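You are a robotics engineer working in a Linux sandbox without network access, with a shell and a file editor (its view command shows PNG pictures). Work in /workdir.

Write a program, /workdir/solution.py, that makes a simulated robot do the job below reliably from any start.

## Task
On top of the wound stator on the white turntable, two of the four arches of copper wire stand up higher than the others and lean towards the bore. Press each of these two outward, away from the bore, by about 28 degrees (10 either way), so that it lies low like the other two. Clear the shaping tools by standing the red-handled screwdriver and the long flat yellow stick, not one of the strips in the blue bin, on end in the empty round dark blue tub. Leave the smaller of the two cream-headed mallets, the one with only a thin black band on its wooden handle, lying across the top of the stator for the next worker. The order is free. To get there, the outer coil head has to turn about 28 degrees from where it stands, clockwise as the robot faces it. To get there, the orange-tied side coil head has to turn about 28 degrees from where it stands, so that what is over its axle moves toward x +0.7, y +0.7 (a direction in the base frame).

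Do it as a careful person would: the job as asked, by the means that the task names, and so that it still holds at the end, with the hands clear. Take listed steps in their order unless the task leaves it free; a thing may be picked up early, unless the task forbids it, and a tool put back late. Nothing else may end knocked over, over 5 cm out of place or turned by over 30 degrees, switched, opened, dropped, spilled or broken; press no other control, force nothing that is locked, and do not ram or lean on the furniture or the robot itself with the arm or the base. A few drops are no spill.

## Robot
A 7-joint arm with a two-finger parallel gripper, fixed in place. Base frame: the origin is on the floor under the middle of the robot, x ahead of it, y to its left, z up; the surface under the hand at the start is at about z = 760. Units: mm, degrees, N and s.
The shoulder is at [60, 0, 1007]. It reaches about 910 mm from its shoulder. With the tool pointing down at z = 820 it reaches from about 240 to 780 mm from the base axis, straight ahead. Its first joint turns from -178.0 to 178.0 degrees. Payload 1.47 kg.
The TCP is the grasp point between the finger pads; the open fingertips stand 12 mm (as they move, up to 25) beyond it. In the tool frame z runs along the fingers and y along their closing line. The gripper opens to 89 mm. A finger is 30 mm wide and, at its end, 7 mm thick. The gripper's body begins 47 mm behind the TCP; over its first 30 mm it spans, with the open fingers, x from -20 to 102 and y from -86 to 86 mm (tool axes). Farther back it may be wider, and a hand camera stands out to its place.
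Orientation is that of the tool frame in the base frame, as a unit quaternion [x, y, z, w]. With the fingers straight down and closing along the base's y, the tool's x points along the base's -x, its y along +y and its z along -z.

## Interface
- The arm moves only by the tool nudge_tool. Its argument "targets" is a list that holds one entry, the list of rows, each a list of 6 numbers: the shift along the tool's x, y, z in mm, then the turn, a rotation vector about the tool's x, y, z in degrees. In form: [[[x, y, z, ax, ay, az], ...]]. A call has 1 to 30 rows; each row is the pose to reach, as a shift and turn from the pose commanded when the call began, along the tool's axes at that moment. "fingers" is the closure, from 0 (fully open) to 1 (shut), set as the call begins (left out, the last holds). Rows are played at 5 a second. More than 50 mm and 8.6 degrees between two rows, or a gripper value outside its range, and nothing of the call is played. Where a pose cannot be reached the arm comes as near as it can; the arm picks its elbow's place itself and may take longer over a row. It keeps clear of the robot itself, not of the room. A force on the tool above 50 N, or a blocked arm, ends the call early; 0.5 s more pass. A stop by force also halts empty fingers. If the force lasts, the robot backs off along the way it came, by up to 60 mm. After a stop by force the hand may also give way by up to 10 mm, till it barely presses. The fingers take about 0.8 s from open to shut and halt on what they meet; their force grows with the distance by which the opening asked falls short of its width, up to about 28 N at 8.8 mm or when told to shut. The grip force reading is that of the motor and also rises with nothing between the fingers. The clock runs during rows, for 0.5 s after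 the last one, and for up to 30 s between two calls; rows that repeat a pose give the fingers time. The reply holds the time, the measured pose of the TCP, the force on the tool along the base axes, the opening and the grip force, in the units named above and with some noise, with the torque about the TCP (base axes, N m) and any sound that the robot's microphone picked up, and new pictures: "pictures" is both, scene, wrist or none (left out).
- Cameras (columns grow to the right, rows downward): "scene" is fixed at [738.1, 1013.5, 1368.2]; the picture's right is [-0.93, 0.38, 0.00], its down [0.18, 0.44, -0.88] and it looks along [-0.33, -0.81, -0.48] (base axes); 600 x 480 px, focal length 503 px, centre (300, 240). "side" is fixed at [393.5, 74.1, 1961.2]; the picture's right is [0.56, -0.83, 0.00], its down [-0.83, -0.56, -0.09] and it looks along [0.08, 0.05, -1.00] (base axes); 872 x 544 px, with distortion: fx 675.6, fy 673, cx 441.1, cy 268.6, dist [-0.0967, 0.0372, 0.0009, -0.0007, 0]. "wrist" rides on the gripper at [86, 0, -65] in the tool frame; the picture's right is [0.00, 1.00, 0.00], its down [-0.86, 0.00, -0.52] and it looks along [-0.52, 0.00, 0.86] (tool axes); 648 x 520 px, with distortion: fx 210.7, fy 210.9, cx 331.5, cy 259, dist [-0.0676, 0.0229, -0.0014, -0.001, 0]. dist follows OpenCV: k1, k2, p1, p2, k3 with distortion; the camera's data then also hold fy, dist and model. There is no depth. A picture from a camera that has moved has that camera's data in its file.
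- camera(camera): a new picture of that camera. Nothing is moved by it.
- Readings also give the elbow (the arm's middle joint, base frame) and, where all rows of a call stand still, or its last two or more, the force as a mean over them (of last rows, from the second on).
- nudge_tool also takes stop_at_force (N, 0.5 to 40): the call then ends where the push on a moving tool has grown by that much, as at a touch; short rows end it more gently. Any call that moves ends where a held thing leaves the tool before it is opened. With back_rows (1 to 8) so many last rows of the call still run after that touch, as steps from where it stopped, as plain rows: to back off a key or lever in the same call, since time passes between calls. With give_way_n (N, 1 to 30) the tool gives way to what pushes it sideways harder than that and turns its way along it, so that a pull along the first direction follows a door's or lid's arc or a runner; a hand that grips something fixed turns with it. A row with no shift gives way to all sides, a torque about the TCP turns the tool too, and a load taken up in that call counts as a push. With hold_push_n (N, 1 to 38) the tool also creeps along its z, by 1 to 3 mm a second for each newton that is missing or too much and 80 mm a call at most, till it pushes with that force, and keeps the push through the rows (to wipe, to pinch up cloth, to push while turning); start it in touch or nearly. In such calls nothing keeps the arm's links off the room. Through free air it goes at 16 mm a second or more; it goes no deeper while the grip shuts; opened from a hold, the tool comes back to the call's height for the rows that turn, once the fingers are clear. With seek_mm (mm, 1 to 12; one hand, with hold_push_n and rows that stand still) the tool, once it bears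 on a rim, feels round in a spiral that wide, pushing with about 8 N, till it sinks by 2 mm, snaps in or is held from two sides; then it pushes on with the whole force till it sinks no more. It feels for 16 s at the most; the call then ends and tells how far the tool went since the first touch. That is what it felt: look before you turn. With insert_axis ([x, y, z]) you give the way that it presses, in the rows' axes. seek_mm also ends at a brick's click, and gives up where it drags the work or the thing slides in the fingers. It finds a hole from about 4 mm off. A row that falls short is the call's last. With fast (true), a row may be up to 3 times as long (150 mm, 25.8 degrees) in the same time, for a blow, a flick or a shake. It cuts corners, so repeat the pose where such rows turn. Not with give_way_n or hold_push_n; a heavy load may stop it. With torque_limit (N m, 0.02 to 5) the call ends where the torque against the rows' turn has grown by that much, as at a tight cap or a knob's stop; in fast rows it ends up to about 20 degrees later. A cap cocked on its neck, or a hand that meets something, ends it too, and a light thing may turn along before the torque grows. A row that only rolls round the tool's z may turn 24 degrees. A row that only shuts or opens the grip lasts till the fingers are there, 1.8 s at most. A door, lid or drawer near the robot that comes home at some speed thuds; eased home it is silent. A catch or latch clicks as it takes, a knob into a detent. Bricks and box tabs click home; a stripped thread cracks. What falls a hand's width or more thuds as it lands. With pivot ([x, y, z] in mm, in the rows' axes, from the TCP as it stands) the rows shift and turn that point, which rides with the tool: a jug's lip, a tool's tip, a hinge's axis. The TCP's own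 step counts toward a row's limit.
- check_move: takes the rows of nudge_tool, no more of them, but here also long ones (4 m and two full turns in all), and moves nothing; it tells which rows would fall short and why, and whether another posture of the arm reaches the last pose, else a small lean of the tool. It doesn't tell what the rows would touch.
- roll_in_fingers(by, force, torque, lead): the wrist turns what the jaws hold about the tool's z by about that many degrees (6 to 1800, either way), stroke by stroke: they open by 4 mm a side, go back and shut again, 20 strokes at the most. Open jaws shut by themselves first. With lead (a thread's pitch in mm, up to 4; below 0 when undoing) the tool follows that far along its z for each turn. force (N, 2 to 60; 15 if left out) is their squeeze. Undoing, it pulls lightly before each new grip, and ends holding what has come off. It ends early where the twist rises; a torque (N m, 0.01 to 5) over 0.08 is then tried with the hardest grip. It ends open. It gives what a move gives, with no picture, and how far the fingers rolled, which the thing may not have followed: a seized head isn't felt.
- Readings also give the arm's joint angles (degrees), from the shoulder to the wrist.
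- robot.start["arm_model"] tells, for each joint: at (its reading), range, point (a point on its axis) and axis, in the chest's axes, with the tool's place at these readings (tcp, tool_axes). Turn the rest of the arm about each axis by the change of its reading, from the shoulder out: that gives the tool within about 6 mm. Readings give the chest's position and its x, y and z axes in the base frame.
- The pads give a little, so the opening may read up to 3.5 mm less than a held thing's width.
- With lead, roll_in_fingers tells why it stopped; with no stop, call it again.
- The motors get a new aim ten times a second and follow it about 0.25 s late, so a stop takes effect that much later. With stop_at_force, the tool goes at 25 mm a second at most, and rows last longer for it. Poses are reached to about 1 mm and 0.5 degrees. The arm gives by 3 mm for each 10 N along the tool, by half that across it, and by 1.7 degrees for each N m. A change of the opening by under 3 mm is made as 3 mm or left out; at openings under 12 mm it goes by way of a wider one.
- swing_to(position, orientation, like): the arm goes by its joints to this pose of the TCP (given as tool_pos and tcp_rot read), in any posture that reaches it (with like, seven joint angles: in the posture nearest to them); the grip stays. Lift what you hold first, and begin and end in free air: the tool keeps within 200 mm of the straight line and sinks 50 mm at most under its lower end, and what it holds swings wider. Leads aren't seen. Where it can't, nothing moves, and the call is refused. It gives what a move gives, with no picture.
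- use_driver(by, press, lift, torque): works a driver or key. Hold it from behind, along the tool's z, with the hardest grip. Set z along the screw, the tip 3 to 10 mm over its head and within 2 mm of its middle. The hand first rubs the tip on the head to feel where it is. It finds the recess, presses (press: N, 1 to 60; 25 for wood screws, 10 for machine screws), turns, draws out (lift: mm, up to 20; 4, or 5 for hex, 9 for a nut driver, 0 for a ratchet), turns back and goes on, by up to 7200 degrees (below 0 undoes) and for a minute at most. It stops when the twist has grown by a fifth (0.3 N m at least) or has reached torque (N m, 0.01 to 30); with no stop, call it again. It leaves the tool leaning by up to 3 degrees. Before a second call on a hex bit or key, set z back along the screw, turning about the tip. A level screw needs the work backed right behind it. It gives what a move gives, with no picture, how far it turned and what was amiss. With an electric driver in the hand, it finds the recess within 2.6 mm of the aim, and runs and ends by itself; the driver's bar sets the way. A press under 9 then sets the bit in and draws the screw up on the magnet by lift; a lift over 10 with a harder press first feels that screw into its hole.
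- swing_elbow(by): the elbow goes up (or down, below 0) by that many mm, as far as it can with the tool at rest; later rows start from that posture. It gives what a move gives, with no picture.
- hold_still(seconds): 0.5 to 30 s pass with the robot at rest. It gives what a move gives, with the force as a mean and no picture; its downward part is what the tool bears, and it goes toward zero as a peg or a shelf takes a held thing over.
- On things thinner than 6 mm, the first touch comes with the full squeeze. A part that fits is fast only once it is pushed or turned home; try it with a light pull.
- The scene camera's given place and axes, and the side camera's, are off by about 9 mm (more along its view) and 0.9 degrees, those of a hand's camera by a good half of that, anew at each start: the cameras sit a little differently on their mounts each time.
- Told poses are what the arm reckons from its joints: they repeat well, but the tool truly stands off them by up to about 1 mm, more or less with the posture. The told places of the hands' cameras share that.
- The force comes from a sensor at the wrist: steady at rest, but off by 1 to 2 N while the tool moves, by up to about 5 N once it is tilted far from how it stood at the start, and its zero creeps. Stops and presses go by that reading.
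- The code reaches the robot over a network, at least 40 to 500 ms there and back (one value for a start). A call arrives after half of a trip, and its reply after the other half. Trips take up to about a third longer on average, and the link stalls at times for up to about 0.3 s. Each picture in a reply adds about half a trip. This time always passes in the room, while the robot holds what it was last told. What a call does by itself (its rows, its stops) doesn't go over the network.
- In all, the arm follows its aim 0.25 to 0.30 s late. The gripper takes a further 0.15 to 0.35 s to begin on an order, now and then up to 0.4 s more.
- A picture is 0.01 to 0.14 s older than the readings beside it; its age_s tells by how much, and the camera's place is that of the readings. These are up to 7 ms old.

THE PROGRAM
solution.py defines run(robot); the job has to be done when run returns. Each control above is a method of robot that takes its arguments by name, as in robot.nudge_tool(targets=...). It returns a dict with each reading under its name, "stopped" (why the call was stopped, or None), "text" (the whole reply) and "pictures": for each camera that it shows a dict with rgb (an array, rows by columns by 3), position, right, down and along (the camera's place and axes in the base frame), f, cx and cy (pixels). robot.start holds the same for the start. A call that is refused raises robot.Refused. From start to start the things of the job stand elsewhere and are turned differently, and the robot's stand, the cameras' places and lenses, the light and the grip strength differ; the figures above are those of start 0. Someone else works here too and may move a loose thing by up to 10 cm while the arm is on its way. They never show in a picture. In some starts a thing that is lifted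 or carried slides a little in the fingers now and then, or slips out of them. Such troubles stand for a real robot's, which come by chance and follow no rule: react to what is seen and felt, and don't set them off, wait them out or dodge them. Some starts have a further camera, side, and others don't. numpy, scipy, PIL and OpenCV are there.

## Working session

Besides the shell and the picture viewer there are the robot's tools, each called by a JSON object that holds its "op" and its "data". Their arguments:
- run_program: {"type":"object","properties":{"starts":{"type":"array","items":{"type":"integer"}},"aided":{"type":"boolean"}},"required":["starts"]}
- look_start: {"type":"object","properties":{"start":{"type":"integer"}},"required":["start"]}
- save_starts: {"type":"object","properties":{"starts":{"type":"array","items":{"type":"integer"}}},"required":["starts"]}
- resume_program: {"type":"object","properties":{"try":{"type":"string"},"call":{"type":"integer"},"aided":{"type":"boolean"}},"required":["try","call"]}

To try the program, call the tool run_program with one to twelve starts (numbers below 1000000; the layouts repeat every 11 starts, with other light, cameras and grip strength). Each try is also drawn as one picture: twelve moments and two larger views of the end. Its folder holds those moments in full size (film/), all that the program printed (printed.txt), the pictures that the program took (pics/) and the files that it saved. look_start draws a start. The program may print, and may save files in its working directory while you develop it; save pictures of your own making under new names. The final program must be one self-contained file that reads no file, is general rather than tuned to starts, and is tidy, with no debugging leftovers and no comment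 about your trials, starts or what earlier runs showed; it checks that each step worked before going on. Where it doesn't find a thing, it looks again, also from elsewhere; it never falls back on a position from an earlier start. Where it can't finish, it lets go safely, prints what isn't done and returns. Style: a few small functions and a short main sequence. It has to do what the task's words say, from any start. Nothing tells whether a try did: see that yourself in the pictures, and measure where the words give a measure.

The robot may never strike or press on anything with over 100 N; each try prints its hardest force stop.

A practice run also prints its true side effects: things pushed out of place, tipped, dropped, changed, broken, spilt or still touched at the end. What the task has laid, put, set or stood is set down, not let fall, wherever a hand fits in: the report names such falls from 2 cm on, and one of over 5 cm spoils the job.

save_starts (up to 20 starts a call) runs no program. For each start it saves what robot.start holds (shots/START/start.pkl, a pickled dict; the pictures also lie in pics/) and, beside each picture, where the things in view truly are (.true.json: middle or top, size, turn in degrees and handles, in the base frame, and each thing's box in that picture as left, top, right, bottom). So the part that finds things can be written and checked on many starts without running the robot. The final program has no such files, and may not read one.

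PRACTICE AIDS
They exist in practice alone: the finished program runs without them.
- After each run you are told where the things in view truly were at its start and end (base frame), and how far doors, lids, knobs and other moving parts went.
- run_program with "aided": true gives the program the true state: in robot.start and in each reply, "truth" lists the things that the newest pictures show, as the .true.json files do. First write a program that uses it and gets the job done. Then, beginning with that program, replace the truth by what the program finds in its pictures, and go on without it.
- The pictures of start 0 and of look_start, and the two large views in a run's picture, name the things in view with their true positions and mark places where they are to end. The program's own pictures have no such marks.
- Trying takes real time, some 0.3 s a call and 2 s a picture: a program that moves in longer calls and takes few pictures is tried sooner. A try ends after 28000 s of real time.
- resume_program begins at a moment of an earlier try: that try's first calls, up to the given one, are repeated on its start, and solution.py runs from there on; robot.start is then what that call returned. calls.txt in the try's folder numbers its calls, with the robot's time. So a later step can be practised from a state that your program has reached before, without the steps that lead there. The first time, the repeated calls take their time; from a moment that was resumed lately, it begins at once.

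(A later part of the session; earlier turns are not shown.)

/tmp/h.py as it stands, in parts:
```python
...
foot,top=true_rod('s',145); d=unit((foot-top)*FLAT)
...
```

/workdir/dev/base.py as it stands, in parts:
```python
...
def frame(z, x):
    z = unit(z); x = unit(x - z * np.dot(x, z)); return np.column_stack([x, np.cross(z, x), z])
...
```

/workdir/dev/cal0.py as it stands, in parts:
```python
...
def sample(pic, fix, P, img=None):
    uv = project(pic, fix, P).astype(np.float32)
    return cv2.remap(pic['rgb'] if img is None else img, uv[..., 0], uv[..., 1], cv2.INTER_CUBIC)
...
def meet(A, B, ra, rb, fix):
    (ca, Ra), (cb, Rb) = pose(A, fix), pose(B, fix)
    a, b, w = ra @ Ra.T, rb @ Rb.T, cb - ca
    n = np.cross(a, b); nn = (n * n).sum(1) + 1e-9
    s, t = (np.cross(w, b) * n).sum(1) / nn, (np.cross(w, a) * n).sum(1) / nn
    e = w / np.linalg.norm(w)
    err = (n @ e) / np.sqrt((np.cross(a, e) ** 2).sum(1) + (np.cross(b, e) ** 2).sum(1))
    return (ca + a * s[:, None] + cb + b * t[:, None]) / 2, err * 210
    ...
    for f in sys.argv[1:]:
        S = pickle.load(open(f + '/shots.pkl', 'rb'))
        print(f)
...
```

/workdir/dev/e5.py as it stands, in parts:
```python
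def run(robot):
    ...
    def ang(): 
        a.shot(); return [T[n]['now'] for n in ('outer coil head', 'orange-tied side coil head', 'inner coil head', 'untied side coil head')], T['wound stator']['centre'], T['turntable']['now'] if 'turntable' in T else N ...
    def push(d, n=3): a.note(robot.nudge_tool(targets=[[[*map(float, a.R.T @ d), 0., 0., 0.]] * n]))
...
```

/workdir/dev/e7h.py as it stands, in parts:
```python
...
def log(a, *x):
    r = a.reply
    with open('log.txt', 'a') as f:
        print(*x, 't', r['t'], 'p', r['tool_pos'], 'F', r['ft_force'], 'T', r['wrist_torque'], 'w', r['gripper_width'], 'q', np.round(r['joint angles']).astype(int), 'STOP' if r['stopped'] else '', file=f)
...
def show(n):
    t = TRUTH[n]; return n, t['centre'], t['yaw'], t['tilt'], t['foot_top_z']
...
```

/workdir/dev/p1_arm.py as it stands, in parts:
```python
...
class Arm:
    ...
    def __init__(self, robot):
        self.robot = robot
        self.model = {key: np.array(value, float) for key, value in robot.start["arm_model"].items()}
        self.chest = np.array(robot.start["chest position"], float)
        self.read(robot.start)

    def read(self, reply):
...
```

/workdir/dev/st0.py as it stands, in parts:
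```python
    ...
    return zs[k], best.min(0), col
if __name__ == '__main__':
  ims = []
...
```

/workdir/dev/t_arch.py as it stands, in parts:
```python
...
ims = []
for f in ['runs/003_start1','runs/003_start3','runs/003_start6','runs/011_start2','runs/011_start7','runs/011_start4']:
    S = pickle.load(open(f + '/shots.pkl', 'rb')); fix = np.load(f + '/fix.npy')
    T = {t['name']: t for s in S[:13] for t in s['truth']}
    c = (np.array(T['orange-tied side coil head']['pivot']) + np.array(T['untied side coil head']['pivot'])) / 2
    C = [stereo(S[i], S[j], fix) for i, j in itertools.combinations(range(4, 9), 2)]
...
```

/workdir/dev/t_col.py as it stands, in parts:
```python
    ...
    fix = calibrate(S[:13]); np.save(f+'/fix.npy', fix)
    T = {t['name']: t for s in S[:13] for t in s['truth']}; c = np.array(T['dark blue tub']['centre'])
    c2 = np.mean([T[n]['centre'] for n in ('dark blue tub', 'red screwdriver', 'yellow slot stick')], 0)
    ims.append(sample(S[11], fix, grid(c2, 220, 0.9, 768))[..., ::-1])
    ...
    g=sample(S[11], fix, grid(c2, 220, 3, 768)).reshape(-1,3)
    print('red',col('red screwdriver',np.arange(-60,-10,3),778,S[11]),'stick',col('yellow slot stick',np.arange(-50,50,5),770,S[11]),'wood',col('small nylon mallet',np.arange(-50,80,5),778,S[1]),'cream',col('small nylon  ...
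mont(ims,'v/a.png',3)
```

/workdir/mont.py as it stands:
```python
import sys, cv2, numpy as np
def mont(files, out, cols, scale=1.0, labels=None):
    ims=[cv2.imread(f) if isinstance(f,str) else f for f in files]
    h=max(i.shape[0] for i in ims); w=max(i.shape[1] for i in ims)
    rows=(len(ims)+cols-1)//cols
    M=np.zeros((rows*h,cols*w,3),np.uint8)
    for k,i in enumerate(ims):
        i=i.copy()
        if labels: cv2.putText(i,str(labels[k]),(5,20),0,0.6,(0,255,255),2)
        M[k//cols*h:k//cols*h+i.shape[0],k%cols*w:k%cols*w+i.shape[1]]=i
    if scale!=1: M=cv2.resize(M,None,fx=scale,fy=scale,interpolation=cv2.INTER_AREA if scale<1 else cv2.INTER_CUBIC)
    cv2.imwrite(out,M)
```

View /workdir/v/a.png

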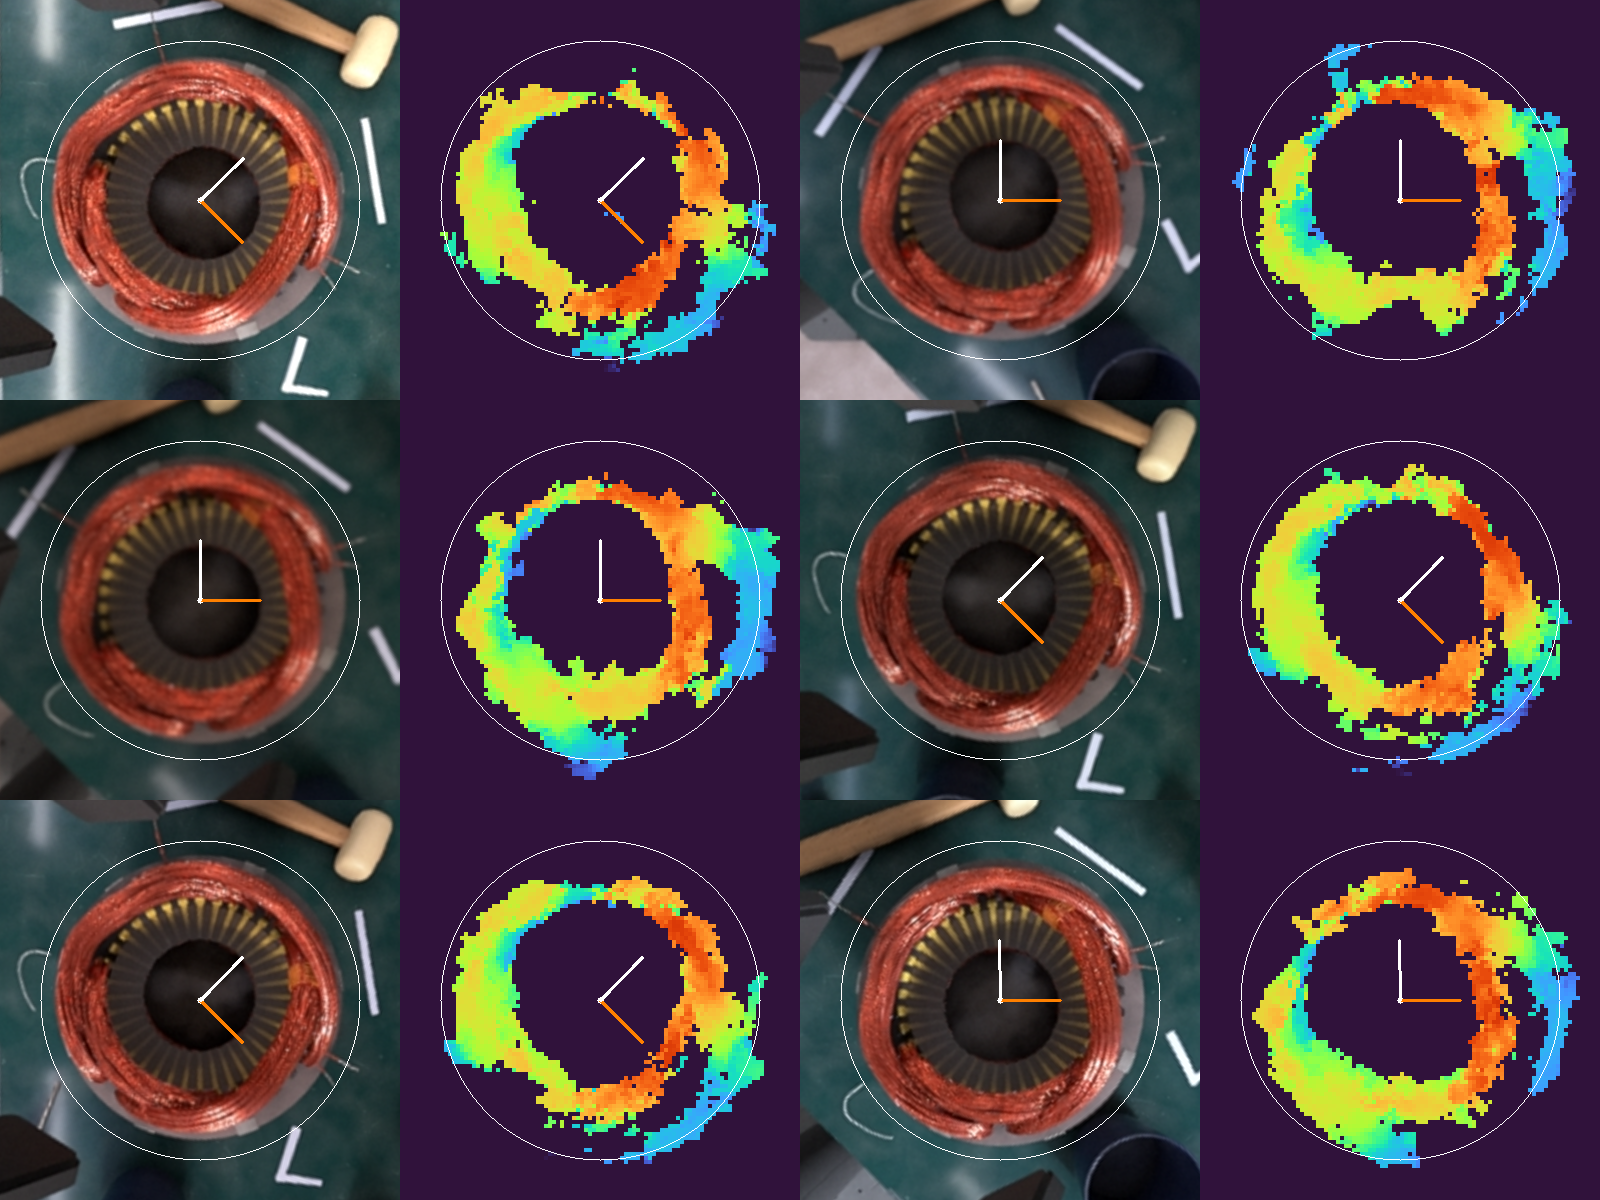

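```bash
cd /workdir; cat > dev/t_shape.py <<'E'
import sys; sys.path.insert(0,'dev'); sys.path.insert(0,'.')
from cal0 import *
def head(a): return np.array([np.cos(np.radians(a)), np.sin(np.radians(a)), 0])
ims=[]
for f,i,n,L,W in (('runs/011_start7',13,'red screwdriver',100,22),('runs/011_start4',13,'red screwdriver',100,22),('runs/003_start1',12,'yellow slot stick',100,22),('runs/003_start1',9,'small nylon mallet',160,40)):
    S = pickle.load(open(f + '/shots.pkl', 'rb')); fix = np.load(f + '/fix.npy')
    T = {t['name']: t for s in S[:i+1] for t in s['truth']}; t=T[n]
    d=head(t['yaw'])*np.cos(np.radians(t['tilt']))-np.array([0,0,np.sin(np.radians(t['tilt']))]); s=head(t['yaw']+90)
    x,y=np.meshgrid(np.arange(-160,160,0.2),np.arange(-W,W,0.2))
    im=sample(S[i],fix,np.array(t['centre'])+x[...,None]*d+y[...,None]*s)[...,::-1].copy()
    for k in range(-150,151,10):
        c=int((k+160)*5); cv2.line(im,(c,0),(c,14),(255,255,255),1)
        if k%20==0: cv2.putText(im,str(k),(c-12,28),0,0.4,(255,255,255))
    for k in range(-20,21,10): r=int((k+W)*5); cv2.line(im,(0,r),(1600,r),(0,255,255),1) if k in(-10,10) else None
    ims.append(im)
cv2.imwrite('v/a.png',np.vstack(ims))
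E
python dev/t_shape.py
```

```text
(no output)
```

View /workdir/v/a.png

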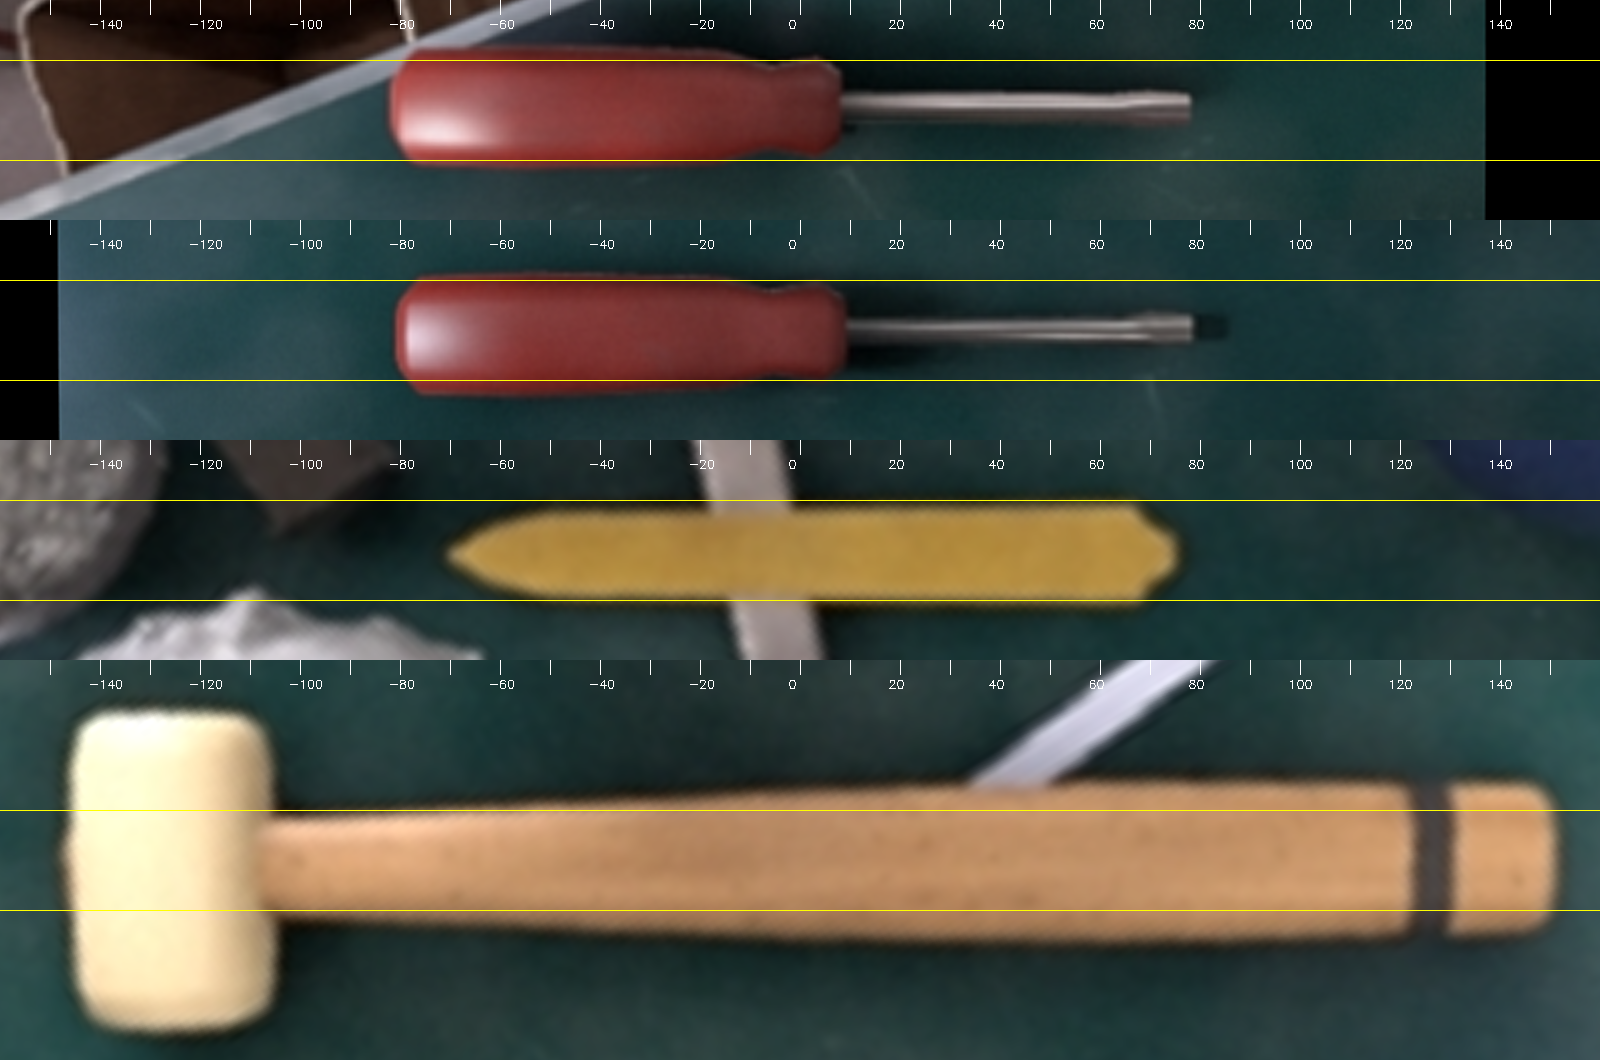

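```bash
cd /workdir; cat > dev/p0_head.py <<'E'
"""Press the stator's two raised coil heads down, stand the shaping tools in the tub, lay the mallet on top.

Everything is found with the wrist camera. Lengths are in mm and angles in degrees, in the robot's base frame.
"""
import itertools
from collections import namedtuple

import cv2
import numpy as np
from scipy.optimize import least_squares, minimize
from scipy.spatial import cKDTree
from scipy.spatial.transform import Rotation

UP = np.array([0.0, 0.0, 1.0])
FLAT = np.array([1.0, 1.0, 0.0])

OPENING = 89.0
FINGERTIP = 24.0
LENS_AT = np.array([86.0, 0.0, -65.0])
LENS_ALONG = np.array([-0.518, 0.0, 0.855])

BENCH = 760.0
TUB_FLOOR, TUB_RIM, TUB_RADIUS, TUB_WALL = BENCH + 4, BENCH + 85, 50.0, 3.0
COILS, LOW_CREST, HIGH_CREST = BENCH + 208, BENCH + 216, BENCH + 233

Pose = namedtuple("Pose", "p R")


class Trouble(Exception):
    """A step did not go as it should."""


# ---------------------------------------------------------------- geometry

def unit(v):
    return np.asarray(v, float) / np.linalg.norm(v)


def heading(angle):
    angle = np.radians(angle)
    return np.stack([np.cos(angle), np.sin(angle), np.zeros_like(angle)], -1)


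def bearing(v):
    return np.degrees(np.arctan2(v[..., 1], v[..., 0]))


def spread(v):
    """The horizontal length of vectors."""
    return np.hypot(v[..., 0], v[..., 1])


def wrap(angle):
    return (angle + 180) % 360 - 180


def turn(axis, angle):
    return Rotation.from_rotvec(np.asarray(axis) * angle, degrees=True).as_matrix()


def level(point, z):
    return np.array([point[0], point[1], z])


def raised(pose, by):
    return Pose(pose.p + UP * by, pose.R)


def tilted(toward, tilt):
    """Tool axes with the camera on the side `toward` and the fingers swung that way from straight down."""
    down = np.column_stack([toward, np.cross(-UP, toward), -UP])
    return turn(down[:, 1], tilt) @ down


def grid(centre, half, step):
    """A level square of points round a centre."""
    x, y = np.meshgrid(*[np.arange(-half, half + step / 2, step)] * 2)
    return centre + np.dstack([x, y, np.zeros_like(x)])


E
cat > dev/p2_eye.py <<'E'
# ---------------------------------------------------------------- pictures and depth

# Each colour is ln(red / green) and ln(green / blue), then how far each of the two may stray.
COLOURS = {
    "red": (0.75, 0.05, 0.25, 0.14), "steel": (0.08, 0.03, 0.13, 0.13), "yellow": (0.25, 0.78, 0.16, 0.24),
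    "wood": (0.30, 0.33, 0.14, 0.14), "cream": (0.10, 0.22, 0.13, 0.16), "copper": (0.72, 0.20, 0.25, 0.20),
    "navy": (-0.05, -0.42, 0.16, 0.26),
}


class Picture:
    """A wrist picture. `fix` is the camera's mounting error (shift and turn), shared by all pictures."""

    def __init__(self, data, fix):
        self.rgb, self.lens, self.fix, self.maps = np.asarray(data["rgb"], np.uint8), data, fix, {}
        self.told = Pose(np.array(data["position"]), np.column_stack([data["right"], data["down"], data["along"]]))
        rows, columns = np.indices(self.rgb.shape[:2])
        u, v = np.abs(columns - data["cx"]) / data["f"], (rows - data["cy"]) / data["fy"]
        fingers = (u > 0.27) & (v > 0.07 + 0.6 * (u - 0.65).clip(0))
        self.clear = (~fingers & (v < 0.66)).astype(np.float32)

    @property
    def pose(self):
        return Pose(self.told.p + self.told.R @ self.fix[:3], self.told.R @ turn(self.fix[3:], 1))

    def sample(self, image, points):
        """The values of a picture-sized image at the places where these points show."""
        lens, (at, R) = self.lens, self.pose
        seen = np.atleast_2d(((points - at) @ R).T).T.reshape(-1, points.shape[-2], 3)
        x, y = (np.clip(seen[..., k] / np.maximum(seen[..., 2], 1e-3), -9, 9) for k in (0, 1))
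        k1, k2, p1, p2, k3 = lens["dist"]
        r2 = x * x + y * y
        scale = 1 + r2 * (k1 + r2 * (k2 + r2 * k3))
        u = (x * scale + 2 * p1 * x * y + p2 * (r2 + 2 * x * x)) * lens["f"] + lens["cx"]
        v = (y * scale + p1 * (r2 + 2 * y * y) + 2 * p2 * x * y) * lens["fy"] + lens["cy"]
        values = cv2.remap(image, np.float32(u), np.float32(v), cv2.INTER_CUBIC)
        return values.reshape(points.shape[:-1] + image.shape[2:])

    def shows(self, colour, points):
        """How well each point has a colour (0 to 1), and whether it is in clear view."""
        if colour not in self.maps:
            light = np.log(cv2.GaussianBlur(np.float32(self.rgb), (0, 0), 0.7) + 8)
            off = (light[..., :2] - light[..., 1:] - COLOURS[colour][:2]) / COLOURS[colour][2:]
            self.maps[colour] = np.float32(np.dstack([np.exp(-(off ** 2).sum(-1) / 2) * self.clear, self.clear]))
        return np.moveaxis(self.sample(self.maps[colour], points), -1, 0)

    def texture(self, points):
        """The picture resampled at a grid of points, with its shadows lifted, and the part in clear view."""
        return np.uint8(255 * (self.sample(self.rgb, points) / 255) ** 0.6), self.sample(self.clear, points) > 0.99


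def landmarks(picture):
    """Features of the picture laid flat on the bench: places, turns and descriptors."""
    step = (picture.pose.p[2] - BENCH) / 300
    points = grid(level(picture.pose.p, BENCH), 450 * step, step)
    image, clear = picture.texture(points)
    keys, codes = cv2.SIFT_create(1500, contrastThreshold=0.02).detectAndCompute(
        cv2.cvtColor(image, cv2.COLOR_RGB2GRAY), cv2.erode(np.uint8(clear), np.ones((9, 9))))
    places = points[0, 0] + step * np.array([[key.pt[0] - 0.25, key.pt[1] - 0.25, 0] for key in keys]).reshape(-1, 3)
    return places, np.array([key.angle for key in keys]), codes


def shared_rays(pictures):
    """For each pair of pictures, the rays of the features that both show, in the cameras' own axes."""
    marked = [(picture, *landmarks(picture)) for picture in pictures]
    for (a, at_a, turn_a, codes_a), (b, at_b, turn_b, codes_b) in itertools.combinations(marked, 2):
        if min(len(at_a), len(at_b)) < 10 or np.linalg.norm(a.pose.p - b.pose.p) < 40:
            continue
        i, j = np.array([(best.queryIdx, best.trainIdx) for best, second in cv2.BFMatcher().knnMatch(
            codes_a, codes_b, k=2) if best.distance < 0.75 * second.distance], int).reshape(-1, 2).T
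        alike = (spread(at_a[i] - at_b[j]) < 60) & (np.abs(wrap(turn_a[i] - turn_b[j])) < 25)
        yield a, b, (at_a[i[alike]] - a.pose.p) @ a.pose.R, (at_b[j[alike]] - b.pose.p) @ b.pose.R


def calibrate(pictures):
    """Sets the camera's mounting error so that the rays of shared features meet."""
    pairs, fix = list(shared_rays(pictures)), pictures[0].fix

    def misses(guess):
        fix[:] = guess
        errors = [guess / [12, 12, 12, 1, 1, 1]]
        for a, b, rays_a, rays_b in pairs:
            base = unit(b.pose.p - a.pose.p)
            u, v = (rays @ view.pose.R.T / np.linalg.norm(rays, axis=1)[:, None]
                    for view, rays in ((a, rays_a), (b, rays_b)))
            errors.append(a.lens["f"] * (np.cross(u, v) @ base) / np.sqrt(2 - (u @ base) ** 2 - (v @ base) ** 2))
        return np.concatenate(errors)

    for scale in (3, 0.5):
        fix[:] = least_squares(misses, fix.copy(), loss="cauchy", f_scale=scale).x


def stereo(a, b, focal=190):
    """The points in space that two pictures from above agree on."""
    base = b.pose.p - a.pose.p
    right = unit(base)
    down = unit(np.cross(-UP, right))
    u, v = np.meshgrid(np.arange(-440, 300) / focal, np.arange(-280, 280) / focal)
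    rays = u[..., None] * right + v[..., None] * down + np.cross(right, down)
    (image_a, clear_a), (image_b, clear_b) = a.texture(a.pose.p + rays), b.texture(b.pose.p + rays)
    shift = cv2.StereoSGBM_create(8, 144, 5, 600, 4800, 1, 31, 15, 120, 1).compute(image_a, image_b) / 16
    rows, columns = np.nonzero((shift > 8) & clear_a)
    shift = shift[rows, columns]
    points = a.pose.p + rays[rows, columns] * (focal * np.linalg.norm(base) / shift)[:, None]
    return points[clear_b[rows, np.int32(columns - shift)] & (points[:, 2] > BENCH) & (points[:, 2] < HIGH_CREST + 20)]


# ---------------------------------------------------------------- finding things

Shape = namedtuple("Shape", "name height size parts")
Spot = namedtuple("Spot", "p axis score")


def bar(*outline):
    """The signed distance from a flat shape given as (place along its axis, half width) pairs."""
    along, half = np.array(outline, float).T
    return lambda x, y: np.maximum(np.maximum(along[0] - x, x - along[-1]), np.abs(y) - np.interp(x, along, half))


def ring(inner, outer):
    return lambda x, y: np.maximum(inner - np.hypot(x, y), np.hypot(x, y) - outer)


STATOR = Shape("wound stator", COILS, 72, (("copper", 1.0, ring(47, 72)),))
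TUB = Shape("dark blue tub", TUB_RIM, 50, (("navy", 1.0, ring(30, TUB_RADIUS)),))
SCREWDRIVER = Shape("red screwdriver", BENCH + 12, 112, (
    ("red", 0.75, bar((-43, 8), (-39, 11.5), (-15, 12), (18, 11), (30, 8.5), (39, 9.5), (43, 7))),
    ("steel", 0.25, bar((47, 2.7), (112, 2.7)))))
STICK = Shape("yellow stick", BENCH + 7, 73, (
    ("yellow", 1.0, bar((-72.5, 3), (-65, 9.5), (50, 8.3), (62, 5.5), (72.5, 0.5))),))
MALLET = Shape("small mallet", BENCH + 16, 146, (
    ("cream", 0.4, bar((-145, 24), (-139, 30), (-113, 30), (-107, 24))),
    ("wood", 0.6, bar((-105, 9.5), (-30, 12.5), (50, 15.3), (145, 14.8)))))


def stencil(distance):
    """Weights that add up a shape's inside and take off a band round it."""
    inside, band = np.clip(-distance / 3, 0, 1), np.clip(distance / 3, 0, 1) * (distance < 9)
    return inside / inside.sum() - band / band.sum()


def contrast(pictures, colour, points, weights):
    """How much better the points of positive weight have a colour than those of negative weight."""
    like, clear = np.mean([picture.shows(colour, points) for picture in pictures], 0)
    return sum(like[side] @ weights[side] / max(clear[side] @ np.abs(weights[side]), 0.3)
               for side in (weights > 0, weights < 0))


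def search(pictures, shape, centre, half, step=3.0):
    """The place and turn within a square where a shape fits best, roughly."""
    points = grid(level(centre, shape.height), half, step)
    patch, maps, best = grid(np.zeros(3), step * (shape.size // step + 5), step), {}, Spot(centre, heading(0), -1)
    for colour, _, _ in shape.parts:
        like, clear = np.sum([picture.shows(colour, points) for picture in pictures], 0)
        maps[colour] = like / np.maximum(clear, 1)
    for angle in [0] if shape in (STATOR, TUB) else range(0, 360, 5):
        x, y = patch @ heading(angle), patch @ heading(angle + 90)
        scores = sum(share * cv2.filter2D(maps[colour], -1, stencil(distance(x, y)), borderType=cv2.BORDER_CONSTANT)
                     for colour, share, distance in shape.parts) * (spread(points) < 950)
        if scores.max() > best.score:
            best = Spot(points.reshape(-1, 3)[scores.argmax()], heading(angle), scores.max())
    return best


def flat_score(pictures, shape):
    """A function that tells how well a shape fits the pictures at a place and with an axis."""
    x, y, _ = grid(np.zeros(3), shape.size + 10, 1.5).reshape(-1, 3).T
    parts = [(colour, share, stencil(distance(x, y))) for colour, share, distance in shape.parts]
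    parts = [(colour, share, np.column_stack([x, y])[w != 0], w[w != 0]) for colour, share, w in parts]
    return lambda p, axis: sum(share * contrast(pictures, colour, p + xy @ [axis, unit(np.cross(UP, axis))], weights)
                               for colour, share, xy, weights in parts)


def tub_score(pictures):
    """The same for the tub, whose outline is its rim on the far side and its foot on the near side."""
    offsets = np.repeat([-5, -3, -1, 1, 3, 5], 90)
    outward = heading(np.tile(np.arange(0, 360, 4.0), 6))
    weights = -np.sign(offsets) / (offsets > 0).sum()

    def score(picture, p):
        near = outward @ (picture.pose.p - p) > TUB_RADIUS
        points = p + outward * (TUB_RADIUS + offsets)[:, None] - np.outer(near, UP) * (TUB_RIM - BENCH)
        return contrast([picture], "navy", points, weights)

    return lambda p, axis: np.mean([score(picture, p) for picture in pictures])


def fit(pictures, shape, spot):
    """Refines a spot. Two or more pictures also give a long thing's height and slope."""
    score = tub_score(pictures) if shape is TUB else flat_score(pictures, shape)
    count = 2 if shape in (STATOR, TUB) else 5 if len(pictures) > 1 else 3

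    def moved(change):
        x, y, swing, rise, slope = np.r_[change, np.zeros(5 - count)]
        return spot.p + [x, y, rise], unit(turn(UP, swing) @ spot.axis + UP * np.radians(slope))

    simplex = np.vstack([np.zeros(count), 3 * np.eye(count)]) - 3 / (count + 1)
    best = minimize(lambda change: -score(*moved(change)), np.zeros(count), method="Nelder-Mead",
                    options=dict(initial_simplex=simplex, xatol=0.1, fatol=1e-4, maxfev=500))
    return Spot(*moved(best.x), -best.fun)


def spot_in(pictures, shape, centre, half):
    """Searches and refines, trying a long thing either way round."""
    rough = search(pictures, shape, centre, half)
    ways = (1, -1) if shape in (SCREWDRIVER, STICK) else (1,)
    return max((fit(pictures, shape, rough._replace(axis=way * rough.axis)) for way in ways), key=lambda s: s.score)


def raised_side(points, centre):
    """The bearing midway between the two raised arches, and by how much that side stands higher."""
    points = points[(np.abs(spread(points - centre) - 51) < 15) & (points[:, 2] > COILS - 10)]
    sectors = np.round(bearing(points - centre) / 15) % 24
    crests = np.array([(15 * k, np.percentile(points[sectors == k, 2], 85))
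                       for k in range(24) if (sectors == k).sum() > 30])
    if len(crests) < 18:
        raise Trouble("the coil heads are not seen well enough")
    slope = np.linalg.lstsq(heading(crests[:, 0]) + UP, crests[:, 1], rcond=None)[0]
    return bearing(slope), 2 * spread(slope)


E
cat > dev/t_eye.py <<'E'
import pickle, time, sys
src = open('dev/p0_head.py').read() + open('dev/p2_eye.py').read()
exec(src)
def truth(T, shape):
    if shape is STATOR: return (np.array(T['orange-tied side coil head']['pivot']) + np.array(T['untied side coil head']['pivot'])) / 2, 0
    t = T[{TUB: 'dark blue tub', SCREWDRIVER: 'red screwdriver', STICK: 'yellow slot stick', MALLET: 'small nylon mallet'}[shape]]
    yaw = t['yaw'] + 180 * (shape is STICK)
    return np.array(t['centre']) - (35 * heading(yaw) if shape is SCREWDRIVER else 0), yaw
def rep(tag, s, T, shape):
    p, yaw = truth(T, shape); e = s.p - p
    return f"{tag} d({e @ heading(yaw):.1f},{e @ heading(yaw+90):.1f}) z{s.p[2]:.0f} yaw{wrap(bearing(s.axis)-yaw) if shape not in (TUB, STATOR) else 0:.0f} sl{np.degrees(np.arcsin(s.axis[2])):.1f} s{s.score:.2f}"
if __name__ == '__main__':
  for f in sys.argv[1:]:
    S = pickle.load(open(f + '/shots.pkl', 'rb'))[:13]
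    T = {t['name']: t for s in S for t in s['truth']}
    fix = np.zeros(6); P = [Picture(s, fix) for s in S]
    t0 = time.time(); st = search(P[:4], STATOR, np.array([450, 0, 0.]), 750); print(f, rep('stator0', st, T, STATOR))
    calibrate(P[:9]); t1 = time.time()
    st = spot_in(P[4:9], STATOR, st.p, 120)
    pts = np.concatenate([stereo(a, b) for a, b in itertools.combinations(P[4:9], 2)])
    b, h = raised_side(pts, st.p); c = truth(T, STATOR)[0]
    print('  ', rep('stator', st, T, STATOR), 'side err', round(wrap(b + 45 - bearing(np.array(T['orange-tied side coil head']['pivot']) - c)), 1), round(h, 1), 'cal', fix.round(1), round(t1 - t0, 1), round(time.time() - t1, 1))
    for shape in (TUB, SCREWDRIVER, STICK, MALLET):
        t0 = time.time(); r = search(P[:9], shape, np.array([450, 0, 0.]), 750); t1 = time.time()
        s = spot_in(P[10:13] if shape is not MALLET else [P[5], P[8], P[4]], shape, r.p, 200)
        print('  ', shape.name, rep('far', r, T, shape), '|', rep('near', s, T, shape), round(t1 - t0, 1), round(time.time() - t1, 1))
E
python dev/t_eye.py runs/003_start1 runs/003_start3 runs/003_start6 runs/011_start2 runs/011_start7 runs/011_start4
```

```text
runs/003_start1 stator0 d(-2.0,-9.0) z968 yaw0 sl0.0 s0.36
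   stator d(-1.2,-3.9) z968 yaw0 sl0.0 s0.56 side err 17.2 12.4 cal [ 0.8 -3.1  4.8 -0.1 -0.8  0. ] 5.4 4.3
   dark blue tub far d(2.0,-0.1) z845 yaw0 sl0.0 s0.34 | near d(1.7,1.3) z845 yaw0 sl0.0 s0.36 0.4 0.1
   red screwdriver far d(2.9,5.4) z772 yaw-2 sl0.0 s0.53 | near d(1.1,0.8) z772 yaw1 sl-2.8 s0.83 3.4 0.7
   yellow stick far d(-421.3,-294.4) z767 yaw160 sl0.0 s0.34 | near d(-401.0,-265.3) z804 yaw-133 sl-39.8 s0.62 1.3 0.7
   small mallet far d(-0.9,0.4) z776 yaw-1 sl0.0 s0.63 | near d(2.0,-2.2) z783 yaw1 sl-5.3 s0.74 4.6 0.5
runs/003_start3 stator0 d(-2.0,-2.0) z968 yaw0 sl0.0 s0.47
   stator d(-2.2,-2.0) z968 yaw0 sl0.0 s0.57 side err 4.4 16.7 cal [ 2.3 -2.6 12.3 -0.2 -0.3 -0. ] 4.3 4.2
   dark blue tub far d(0.7,2.1) z845 yaw0 sl0.0 s0.29 | near d(0.7,1.4) z845 yaw0 sl0.0 s0.31 0.4 0.1
   red screwdriver far d(0.9,1.7) z772 yaw-1 sl0.0 s0.53 | near d(-0.3,0.3) z773 yaw-0 sl-3.8 s0.76 4.1 0.8
   yellow stick far d(-0.1,-1.4) z767 yaw0 sl0.0 s0.38 | near d(1.3,-1.2) z768 yaw-0 sl5.2 s0.72 1.8 0.4
   small mallet far d(-4.1,-0.4) z776 yaw-1 sl0.0 s0.52 | near d(0.7,-4.1) z783 yaw1 sl-5.2 s0.73 5.5 0.6
runs/003_start6 stator0 d(-2.0,3.0) z968 yaw0 sl0.0 s0.50
   stator d(-1.9,-2.0) z968 yaw0 sl0.0 s0.50 side err 16.4 13.7 cal [-3.9  3.2 -5.7  0.7  0.7  0.4] 3.6 3.3
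   dark blue tub far d(-3.1,-0.7) z845 yaw0 sl0.0 s0.33 | near d(-1.7,-0.1) z845 yaw0 sl0.0 s0.41 0.4 0.1
   red screwdriver far d(1.6,-1.8) z772 yaw2 sl0.0 s0.66 | near d(0.0,-0.6) z773 yaw-0 sl-4.2 s0.84 4.1 0.9
   yellow stick far d(-0.9,-2.1) z767 yaw0 sl0.0 s0.51 | near d(0.8,-0.9) z770 yaw0 sl5.8 s0.85 1.6 0.5
   small mallet far d(-8.2,-0.7) z776 yaw-1 sl0.0 s0.53 | near d(1.6,-8.2) z793 yaw2 sl-7.9 s0.67 4.7 0.7
runs/011_start2 stator0 d(-5.0,-6.0) z968 yaw0 sl0.0 s0.42
   stator d(0.4,-3.5) z968 yaw0 sl0.0 s0.55 side err 10.8 16.5 cal [-0.2  4.1  1.4 -0.4 -0.5  0.1] 3.9 4.1
   dark blue tub far d(3.0,2.0) z845 yaw0 sl0.0 s0.33 | near d(6.8,4.8) z845 yaw0 sl0.0 s0.26 0.4 0.1
   red screwdriver far d(-2.3,-2.4) z772 yaw-1 sl0.0 s0.55 | near d(0.1,-1.1) z771 yaw-1 sl0.2 s0.78 3.9 0.7
   yellow stick far d(-423.3,-294.2) z767 yaw160 sl0.0 s0.28 | near d(-585.8,-113.1) z758 yaw27 sl35.8 s0.49 1.6 0.5
   small mallet far d(-3.6,1.8) z776 yaw-1 sl0.0 s0.63 | near d(0.9,-3.0) z783 yaw1 sl-5.9 s0.73 4.7 0.5
runs/011_start7 stator0 d(-6.0,2.0) z968 yaw0 sl0.0 s0.27
   stator d(-1.2,-4.1) z968 yaw0 sl0.0 s0.52 side err 9.9 15.9 cal [ 3.9  3.9  7.   0.3 -0.1 -0. ] 4.1 3.8
   dark blue tub far d(1.4,-1.8) z845 yaw0 sl0.0 s0.37 | near d(1.2,-2.4) z845 yaw0 sl0.0 s0.47 0.4 0.1
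   red screwdriver far d(2.1,0.8) z772 yaw-1 sl0.0 s0.74 | near d(1.3,0.7) z775 yaw-1 sl-4.5 s0.79 4.2 0.8
   yellow stick far d(-421.2,-293.4) z767 yaw160 sl0.0 s0.40 | near d(-410.9,-289.3) z777 yaw-149 sl-32.7 s0.35 1.7 0.6
   small mallet far d(0.4,0.9) z776 yaw-1 sl0.0 s0.61 | near d(2.9,-4.3) z786 yaw1 sl-5.9 s0.75 6.0 0.9
runs/011_start4 stator0 d(-0.5,-7.0) z968 yaw0 sl0.0 s0.35
   stator d(-3.0,-1.0) z968 yaw0 sl0.0 s0.54 side err 10.2 16.6 cal [-4.9  5.1 -2.8  0.1 -0.3  0.1] 4.6 3.2
   dark blue tub far d(0.5,-0.8) z845 yaw0 sl0.0 s0.31 | near d(0.9,3.3) z845 yaw0 sl0.0 s0.28 0.4 0.1
   red screwdriver far d(-1.8,-0.8) z772 yaw-1 sl0.0 s0.69 | near d(-0.7,-0.2) z772 yaw-1 sl-2.9 s0.81 4.6 1.0
   yellow stick far d(10.4,-189.7) z767 yaw50 sl0.0 s0.37 | near d(2.8,0.3) z767 yaw-0 sl3.5 s0.75 1.9 0.4
   small mallet far d(-2.2,-2.9) z776 yaw-1 sl0.0 s0.55 | near d(2.0,-4.2) z784 yaw1 sl-6.0 s0.73 4.9 0.6
```

```bash
cd /workdir; cat > dev/t_v.py <<'E'
import sys; sys.path.insert(0,'dev'); sys.path.insert(0,'.')
from t_eye import *
from mont import mont
ims=[]; plot=np.zeros((300,720,3),np.uint8)
for k,f in enumerate(['runs/003_start1','runs/003_start3','runs/003_start6','runs/011_start2','runs/011_start7','runs/011_start4']):
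    S = pickle.load(open(f + '/shots.pkl', 'rb'))[:13]; fix=np.load(f+'/fix.npy'); P=[Picture(s,fix) for s in S]
    T = {t['name']: t for s in S for t in s['truth']}
    c=level(T['dark blue tub']['centre'],845); g=grid(c,80,0.67)
    if k in (1,3,5):
      for i in (10,12):
        o=P[i].sample(P[i].rgb,g); l=P[i].shows('navy',g); L=np.log(o+8.); 
        ims+=[(255*(o[...,::-1]/255)**.5).astype(np.uint8), np.uint8(np.dstack([l[0],l[0],np.maximum(l[0],.4*(1-l[1]))]).clip(0,1)*255), cv2.applyColorMap(np.uint8((128+200*(L[...,0]+L[...,2]-2*L[...,1])).clip(0,255)),cv2.COLORMAP_TURBO)]
      r=spread(g-c); w=(r>42)&(r<48); ch=L[...,:2]-L[...,1:]; print(np.percentile(ch[w],[20,50,80],axis=0).round(2).T.tolist(), np.median(ch[(r>60)],0).round(2))
    pts = np.concatenate([stereo(a, b) for a, b in itertools.combinations(P[4:9], 2)]); c=truth(T,STATOR)[0]
    a0=bearing(np.array(T['orange-tied side coil head']['pivot']) - c)
    pts=pts[(np.abs(spread(pts-c)-51)<15)&(pts[:,2]>958)]; th=wrap(bearing(pts-c)-a0)
    cur=[(2*(a+180),300-8*(np.percentile(pts[np.abs(th-a)<5,2],80)-965)) for a in range(-175,180,5) if (np.abs(th-a)<5).sum()>20]
    cv2.polylines(plot,[np.int32(cur)],False,[(255,0,0),(0,255,0),(0,0,255),(255,255,0),(255,0,255),(0,255,255)][k])
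for a in (-90,0,90): cv2.line(plot,(2*(a+180),0),(2*(a+180),300),(128,128,128))
mont(ims,'v/a.png',6); a=cv2.imread('v/a.png'); p=np.zeros((300,a.shape[1],3),np.uint8); p[:,:720]=plot; cv2.imwrite('v/a.png',np.vstack([a,p]))
E
python dev/t_v.py
```

```text
[[-0.21, -0.16, -0.1], [-0.55, -0.49, -0.36]] [-0.22 -0.06]
[[-0.21, -0.18, -0.11], [-0.5, -0.45, -0.29]] [-0.51  0.01]
[[-0.24, -0.2, -0.13], [-0.57, -0.52, -0.38]] [-0.51 -0.04]
```

View /workdir/v/a.png

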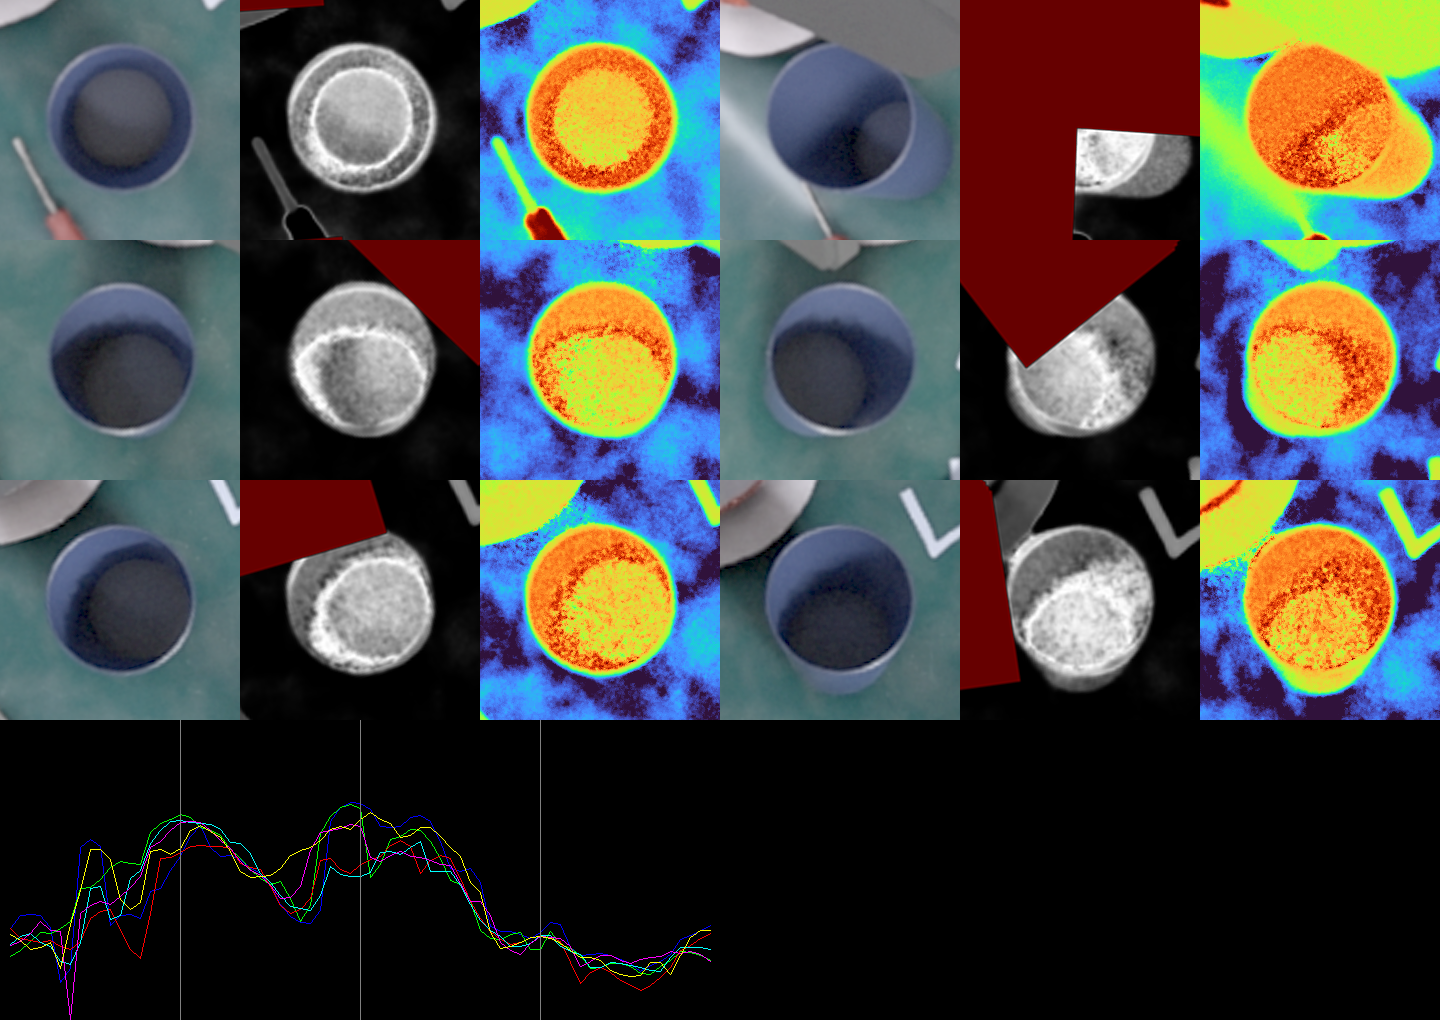

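```bash
cd /workdir; python - <<'E'
s=open('dev/p2_eye.py').read()
a=s.index('COLOURS = {'); b=s.index('class Picture')
s=s[:a]+'''COLOURS = {
    "red": (0.75, 0.05, 0.40, 0.17), "steel": (0.08, 0.03, 0.20, 0.17), "yellow": (0.20, 0.78, 0.27, 0.32),
    "wood": (0.30, 0.33, 0.22, 0.18), "cream": (0.10, 0.22, 0.18, 0.20), "copper": (0.72, 0.20, 0.36, 0.28),
    "navy": (-0.11, -0.42, 0.20, 0.26),
}


'''+s[b:]
s=s.replace("def __init__(self, data, fix):","def __init__(self, data, fix, opening):")
s=s.replace("fingers = (u > 0.27) & (v > 0.07 + 0.6 * (u - 0.65).clip(0))","fingers = (u > opening / 230 - 0.05) & (v > opening / 500 + 0.55 * (u - 0.2 - opening / 200).clip(0))")
s=s.replace("np.dstack([np.exp(-(off ** 2).sum(-1) / 2) * self.clear, self.clear])","np.dstack([self.clear / (1 + (off ** 2).sum(-1) ** 3), self.clear])")
s=s.replace("points = p + outward * (TUB_RADIUS + offsets)[:, None] - np.outer(near, UP) * (TUB_RIM - BENCH)","points = p + outward * (TUB_RADIUS - TAPER * near + offsets)[:, None] - np.outer(near, UP) * (TUB_RIM - BENCH)")
open('dev/p2_eye.py','w').write(s)
s=open('dev/t_eye.py').read().replace("Picture(s, fix)","Picture(s, fix, s['width'])").replace("exec(src)","exec(src); TAPER=3")
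open('dev/t_eye.py','w').write(s)
E
cat > dev/t_2.py <<'E'
import sys; sys.path.insert(0,'dev')
import t_eye; from t_eye import *
for k,f in enumerate(['runs/003_start1','runs/003_start3','runs/003_start6','runs/011_start2','runs/011_start7','runs/011_start4']):
    S = pickle.load(open(f + '/shots.pkl', 'rb')); fix=np.load(f+'/fix.npy'); P=[Picture(s,fix,s['width']) for s in S[:13]]
    T = {t['name']: t for s in S[:13] for t in s['truth']}
    c=level(T['dark blue tub']['centre'],845); out=[]
    for t_eye.TAPER in (0,2,4,6):
        s=fit(P[10:13],TUB,Spot(c+[2,2,0],heading(0),0)); s2=fit([P[5],P[8]],TUB,Spot(c+[2,2,0],heading(0),0)); out.append(f"({(s.p-c)[0]:.1f},{(s.p-c)[1]:.1f}) {s.score:.2f}/({(s2.p-c)[0]:.1f},{(s2.p-c)[1]:.1f}) {s2.score:.2f}")
    print(f[-6:],*out,sep=' | ')
    C=np.array([450,0,0.]); o=[]
    for idx in ([0,1,2,3],range(9),range(13)):
        r=search([P[i] for i in idx],STICK,C,750); g=search([P[i] for i in idx],STICK,truth(T,STICK)[0],15); o.append(f"{r.score:.2f}/{g.score:.2f}@{spread(r.p-g.p):.0f}")
    st=spot_in(P[4:9],STATOR,truth(T,STATOR)[0],60); c=truth(T,STATOR)[0]; a0=bearing(np.array(T['orange-tied side coil head']['pivot']) - c)
    pts = np.concatenate([stereo(a, b) for a, b in itertools.combinations(P[4:9], 2)]); v=[]
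    for r0,r1,pc,top in ((36,66,85,1100),(32,62,85,1100),(32,62,85,984),(32,62,60,984),(32,56,70,984)):
        q=pts[(spread(pts-st.p)>r0)&(spread(pts-st.p)<r1)&(pts[:,2]>958)]; sec=np.round(bearing(q-st.p)/15)%24
        cr=np.array([(15*k,min(top,np.percentile(q[sec==k,2],pc))) for k in range(24) if (sec==k).sum()>30])
        sl=np.linalg.lstsq(heading(cr[:,0])+UP,cr[:,1],rcond=None)[0]; v.append(int(wrap(bearing(sl)+45-a0)))
    print('    stick',*o,'| centre',(turn(UP,-a0)@(st.p-c))[:2].round(1),round(st.score,2),'side',v)
E
python dev/t_2.py
```

```text
start1 | (0.8,-1.4) 0.51/(0.5,-0.3) 0.43 | (1.0,-2.0) 0.54/(0.3,1.0) 0.46 | (1.0,-2.1) 0.63/(0.2,1.2) 0.53 | (1.0,-1.9) 0.73/(0.3,0.7) 0.59
    stick 0.48/0.08@526 0.48/0.06@526 0.42/0.10@495 | centre [-3.2 -1.9] 0.66 side [12, 11, 1, 14, 13]
start3 | (0.6,-1.1) 0.46/(0.6,-1.7) 0.44 | (0.5,-1.6) 0.48/(1.0,-0.7) 0.46 | (0.3,-1.8) 0.56/(1.1,-0.5) 0.52 | (0.4,-1.7) 0.66/(0.8,-0.8) 0.59
    stick 0.66/0.20@17 0.46/0.13@526 0.54/0.16@19 | centre [-1.9 -2.2] 0.68 side [4, 5, 3, 4, 4]
start6 | (-0.4,-0.7) 0.48/(-1.3,-2.6) 0.37 | (-1.0,-1.4) 0.51/(-1.5,6.0) 0.37 | (-1.2,-1.5) 0.60/(-1.7,3.5) 0.42 | (-1.0,-1.1) 0.69/(-1.2,1.2) 0.49
    stick 0.74/0.25@11 0.61/0.19@16 0.68/0.22@20 | centre [-1.6 -2.1] 0.64 side [11, 11, 9, 15, 16]
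start2 | (1.4,-1.7) 0.44/(2.3,-2.5) 0.44 | (1.7,-2.5) 0.49/(2.4,-2.1) 0.46 | (2.5,-3.0) 0.58/(2.4,-1.9) 0.50 | (2.3,-2.1) 0.66/(2.3,-2.2) 0.54
    stick 0.45/0.08@524 0.42/0.06@524 0.48/0.12@12 | centre [-2.1 -2.8] 0.66 side [6, 5, 7, 8, 11]
start7 | (0.3,-2.0) 0.65/(0.9,-2.6) 0.43 | (0.8,-2.2) 0.71/(0.8,-1.2) 0.45 | (0.8,-1.9) 0.75/(0.5,-0.7) 0.52 | (0.7,-1.3) 0.75/(0.6,-1.4) 0.58
    stick 0.50/0.11@203 0.47/0.08@523 0.52/0.13@13 | centre [-3.4 -2.2] 0.63 side [6, 7, 6, 4, 8]
start4 | (-2.0,-1.4) 0.47/(0.9,0.3) 0.45 | (-1.6,-1.7) 0.53/(1.2,0.9) 0.50 | (-1.1,-1.7) 0.59/(0.9,0.3) 0.55 | (-0.6,-0.9) 0.63/(0.5,-0.2) 0.58
    stick 0.75/0.24@18 0.44/0.13@18 0.59/0.18@18 | centre [-2.6 -0.9] 0.66 side [7, 7, 1, 10, 5]
```

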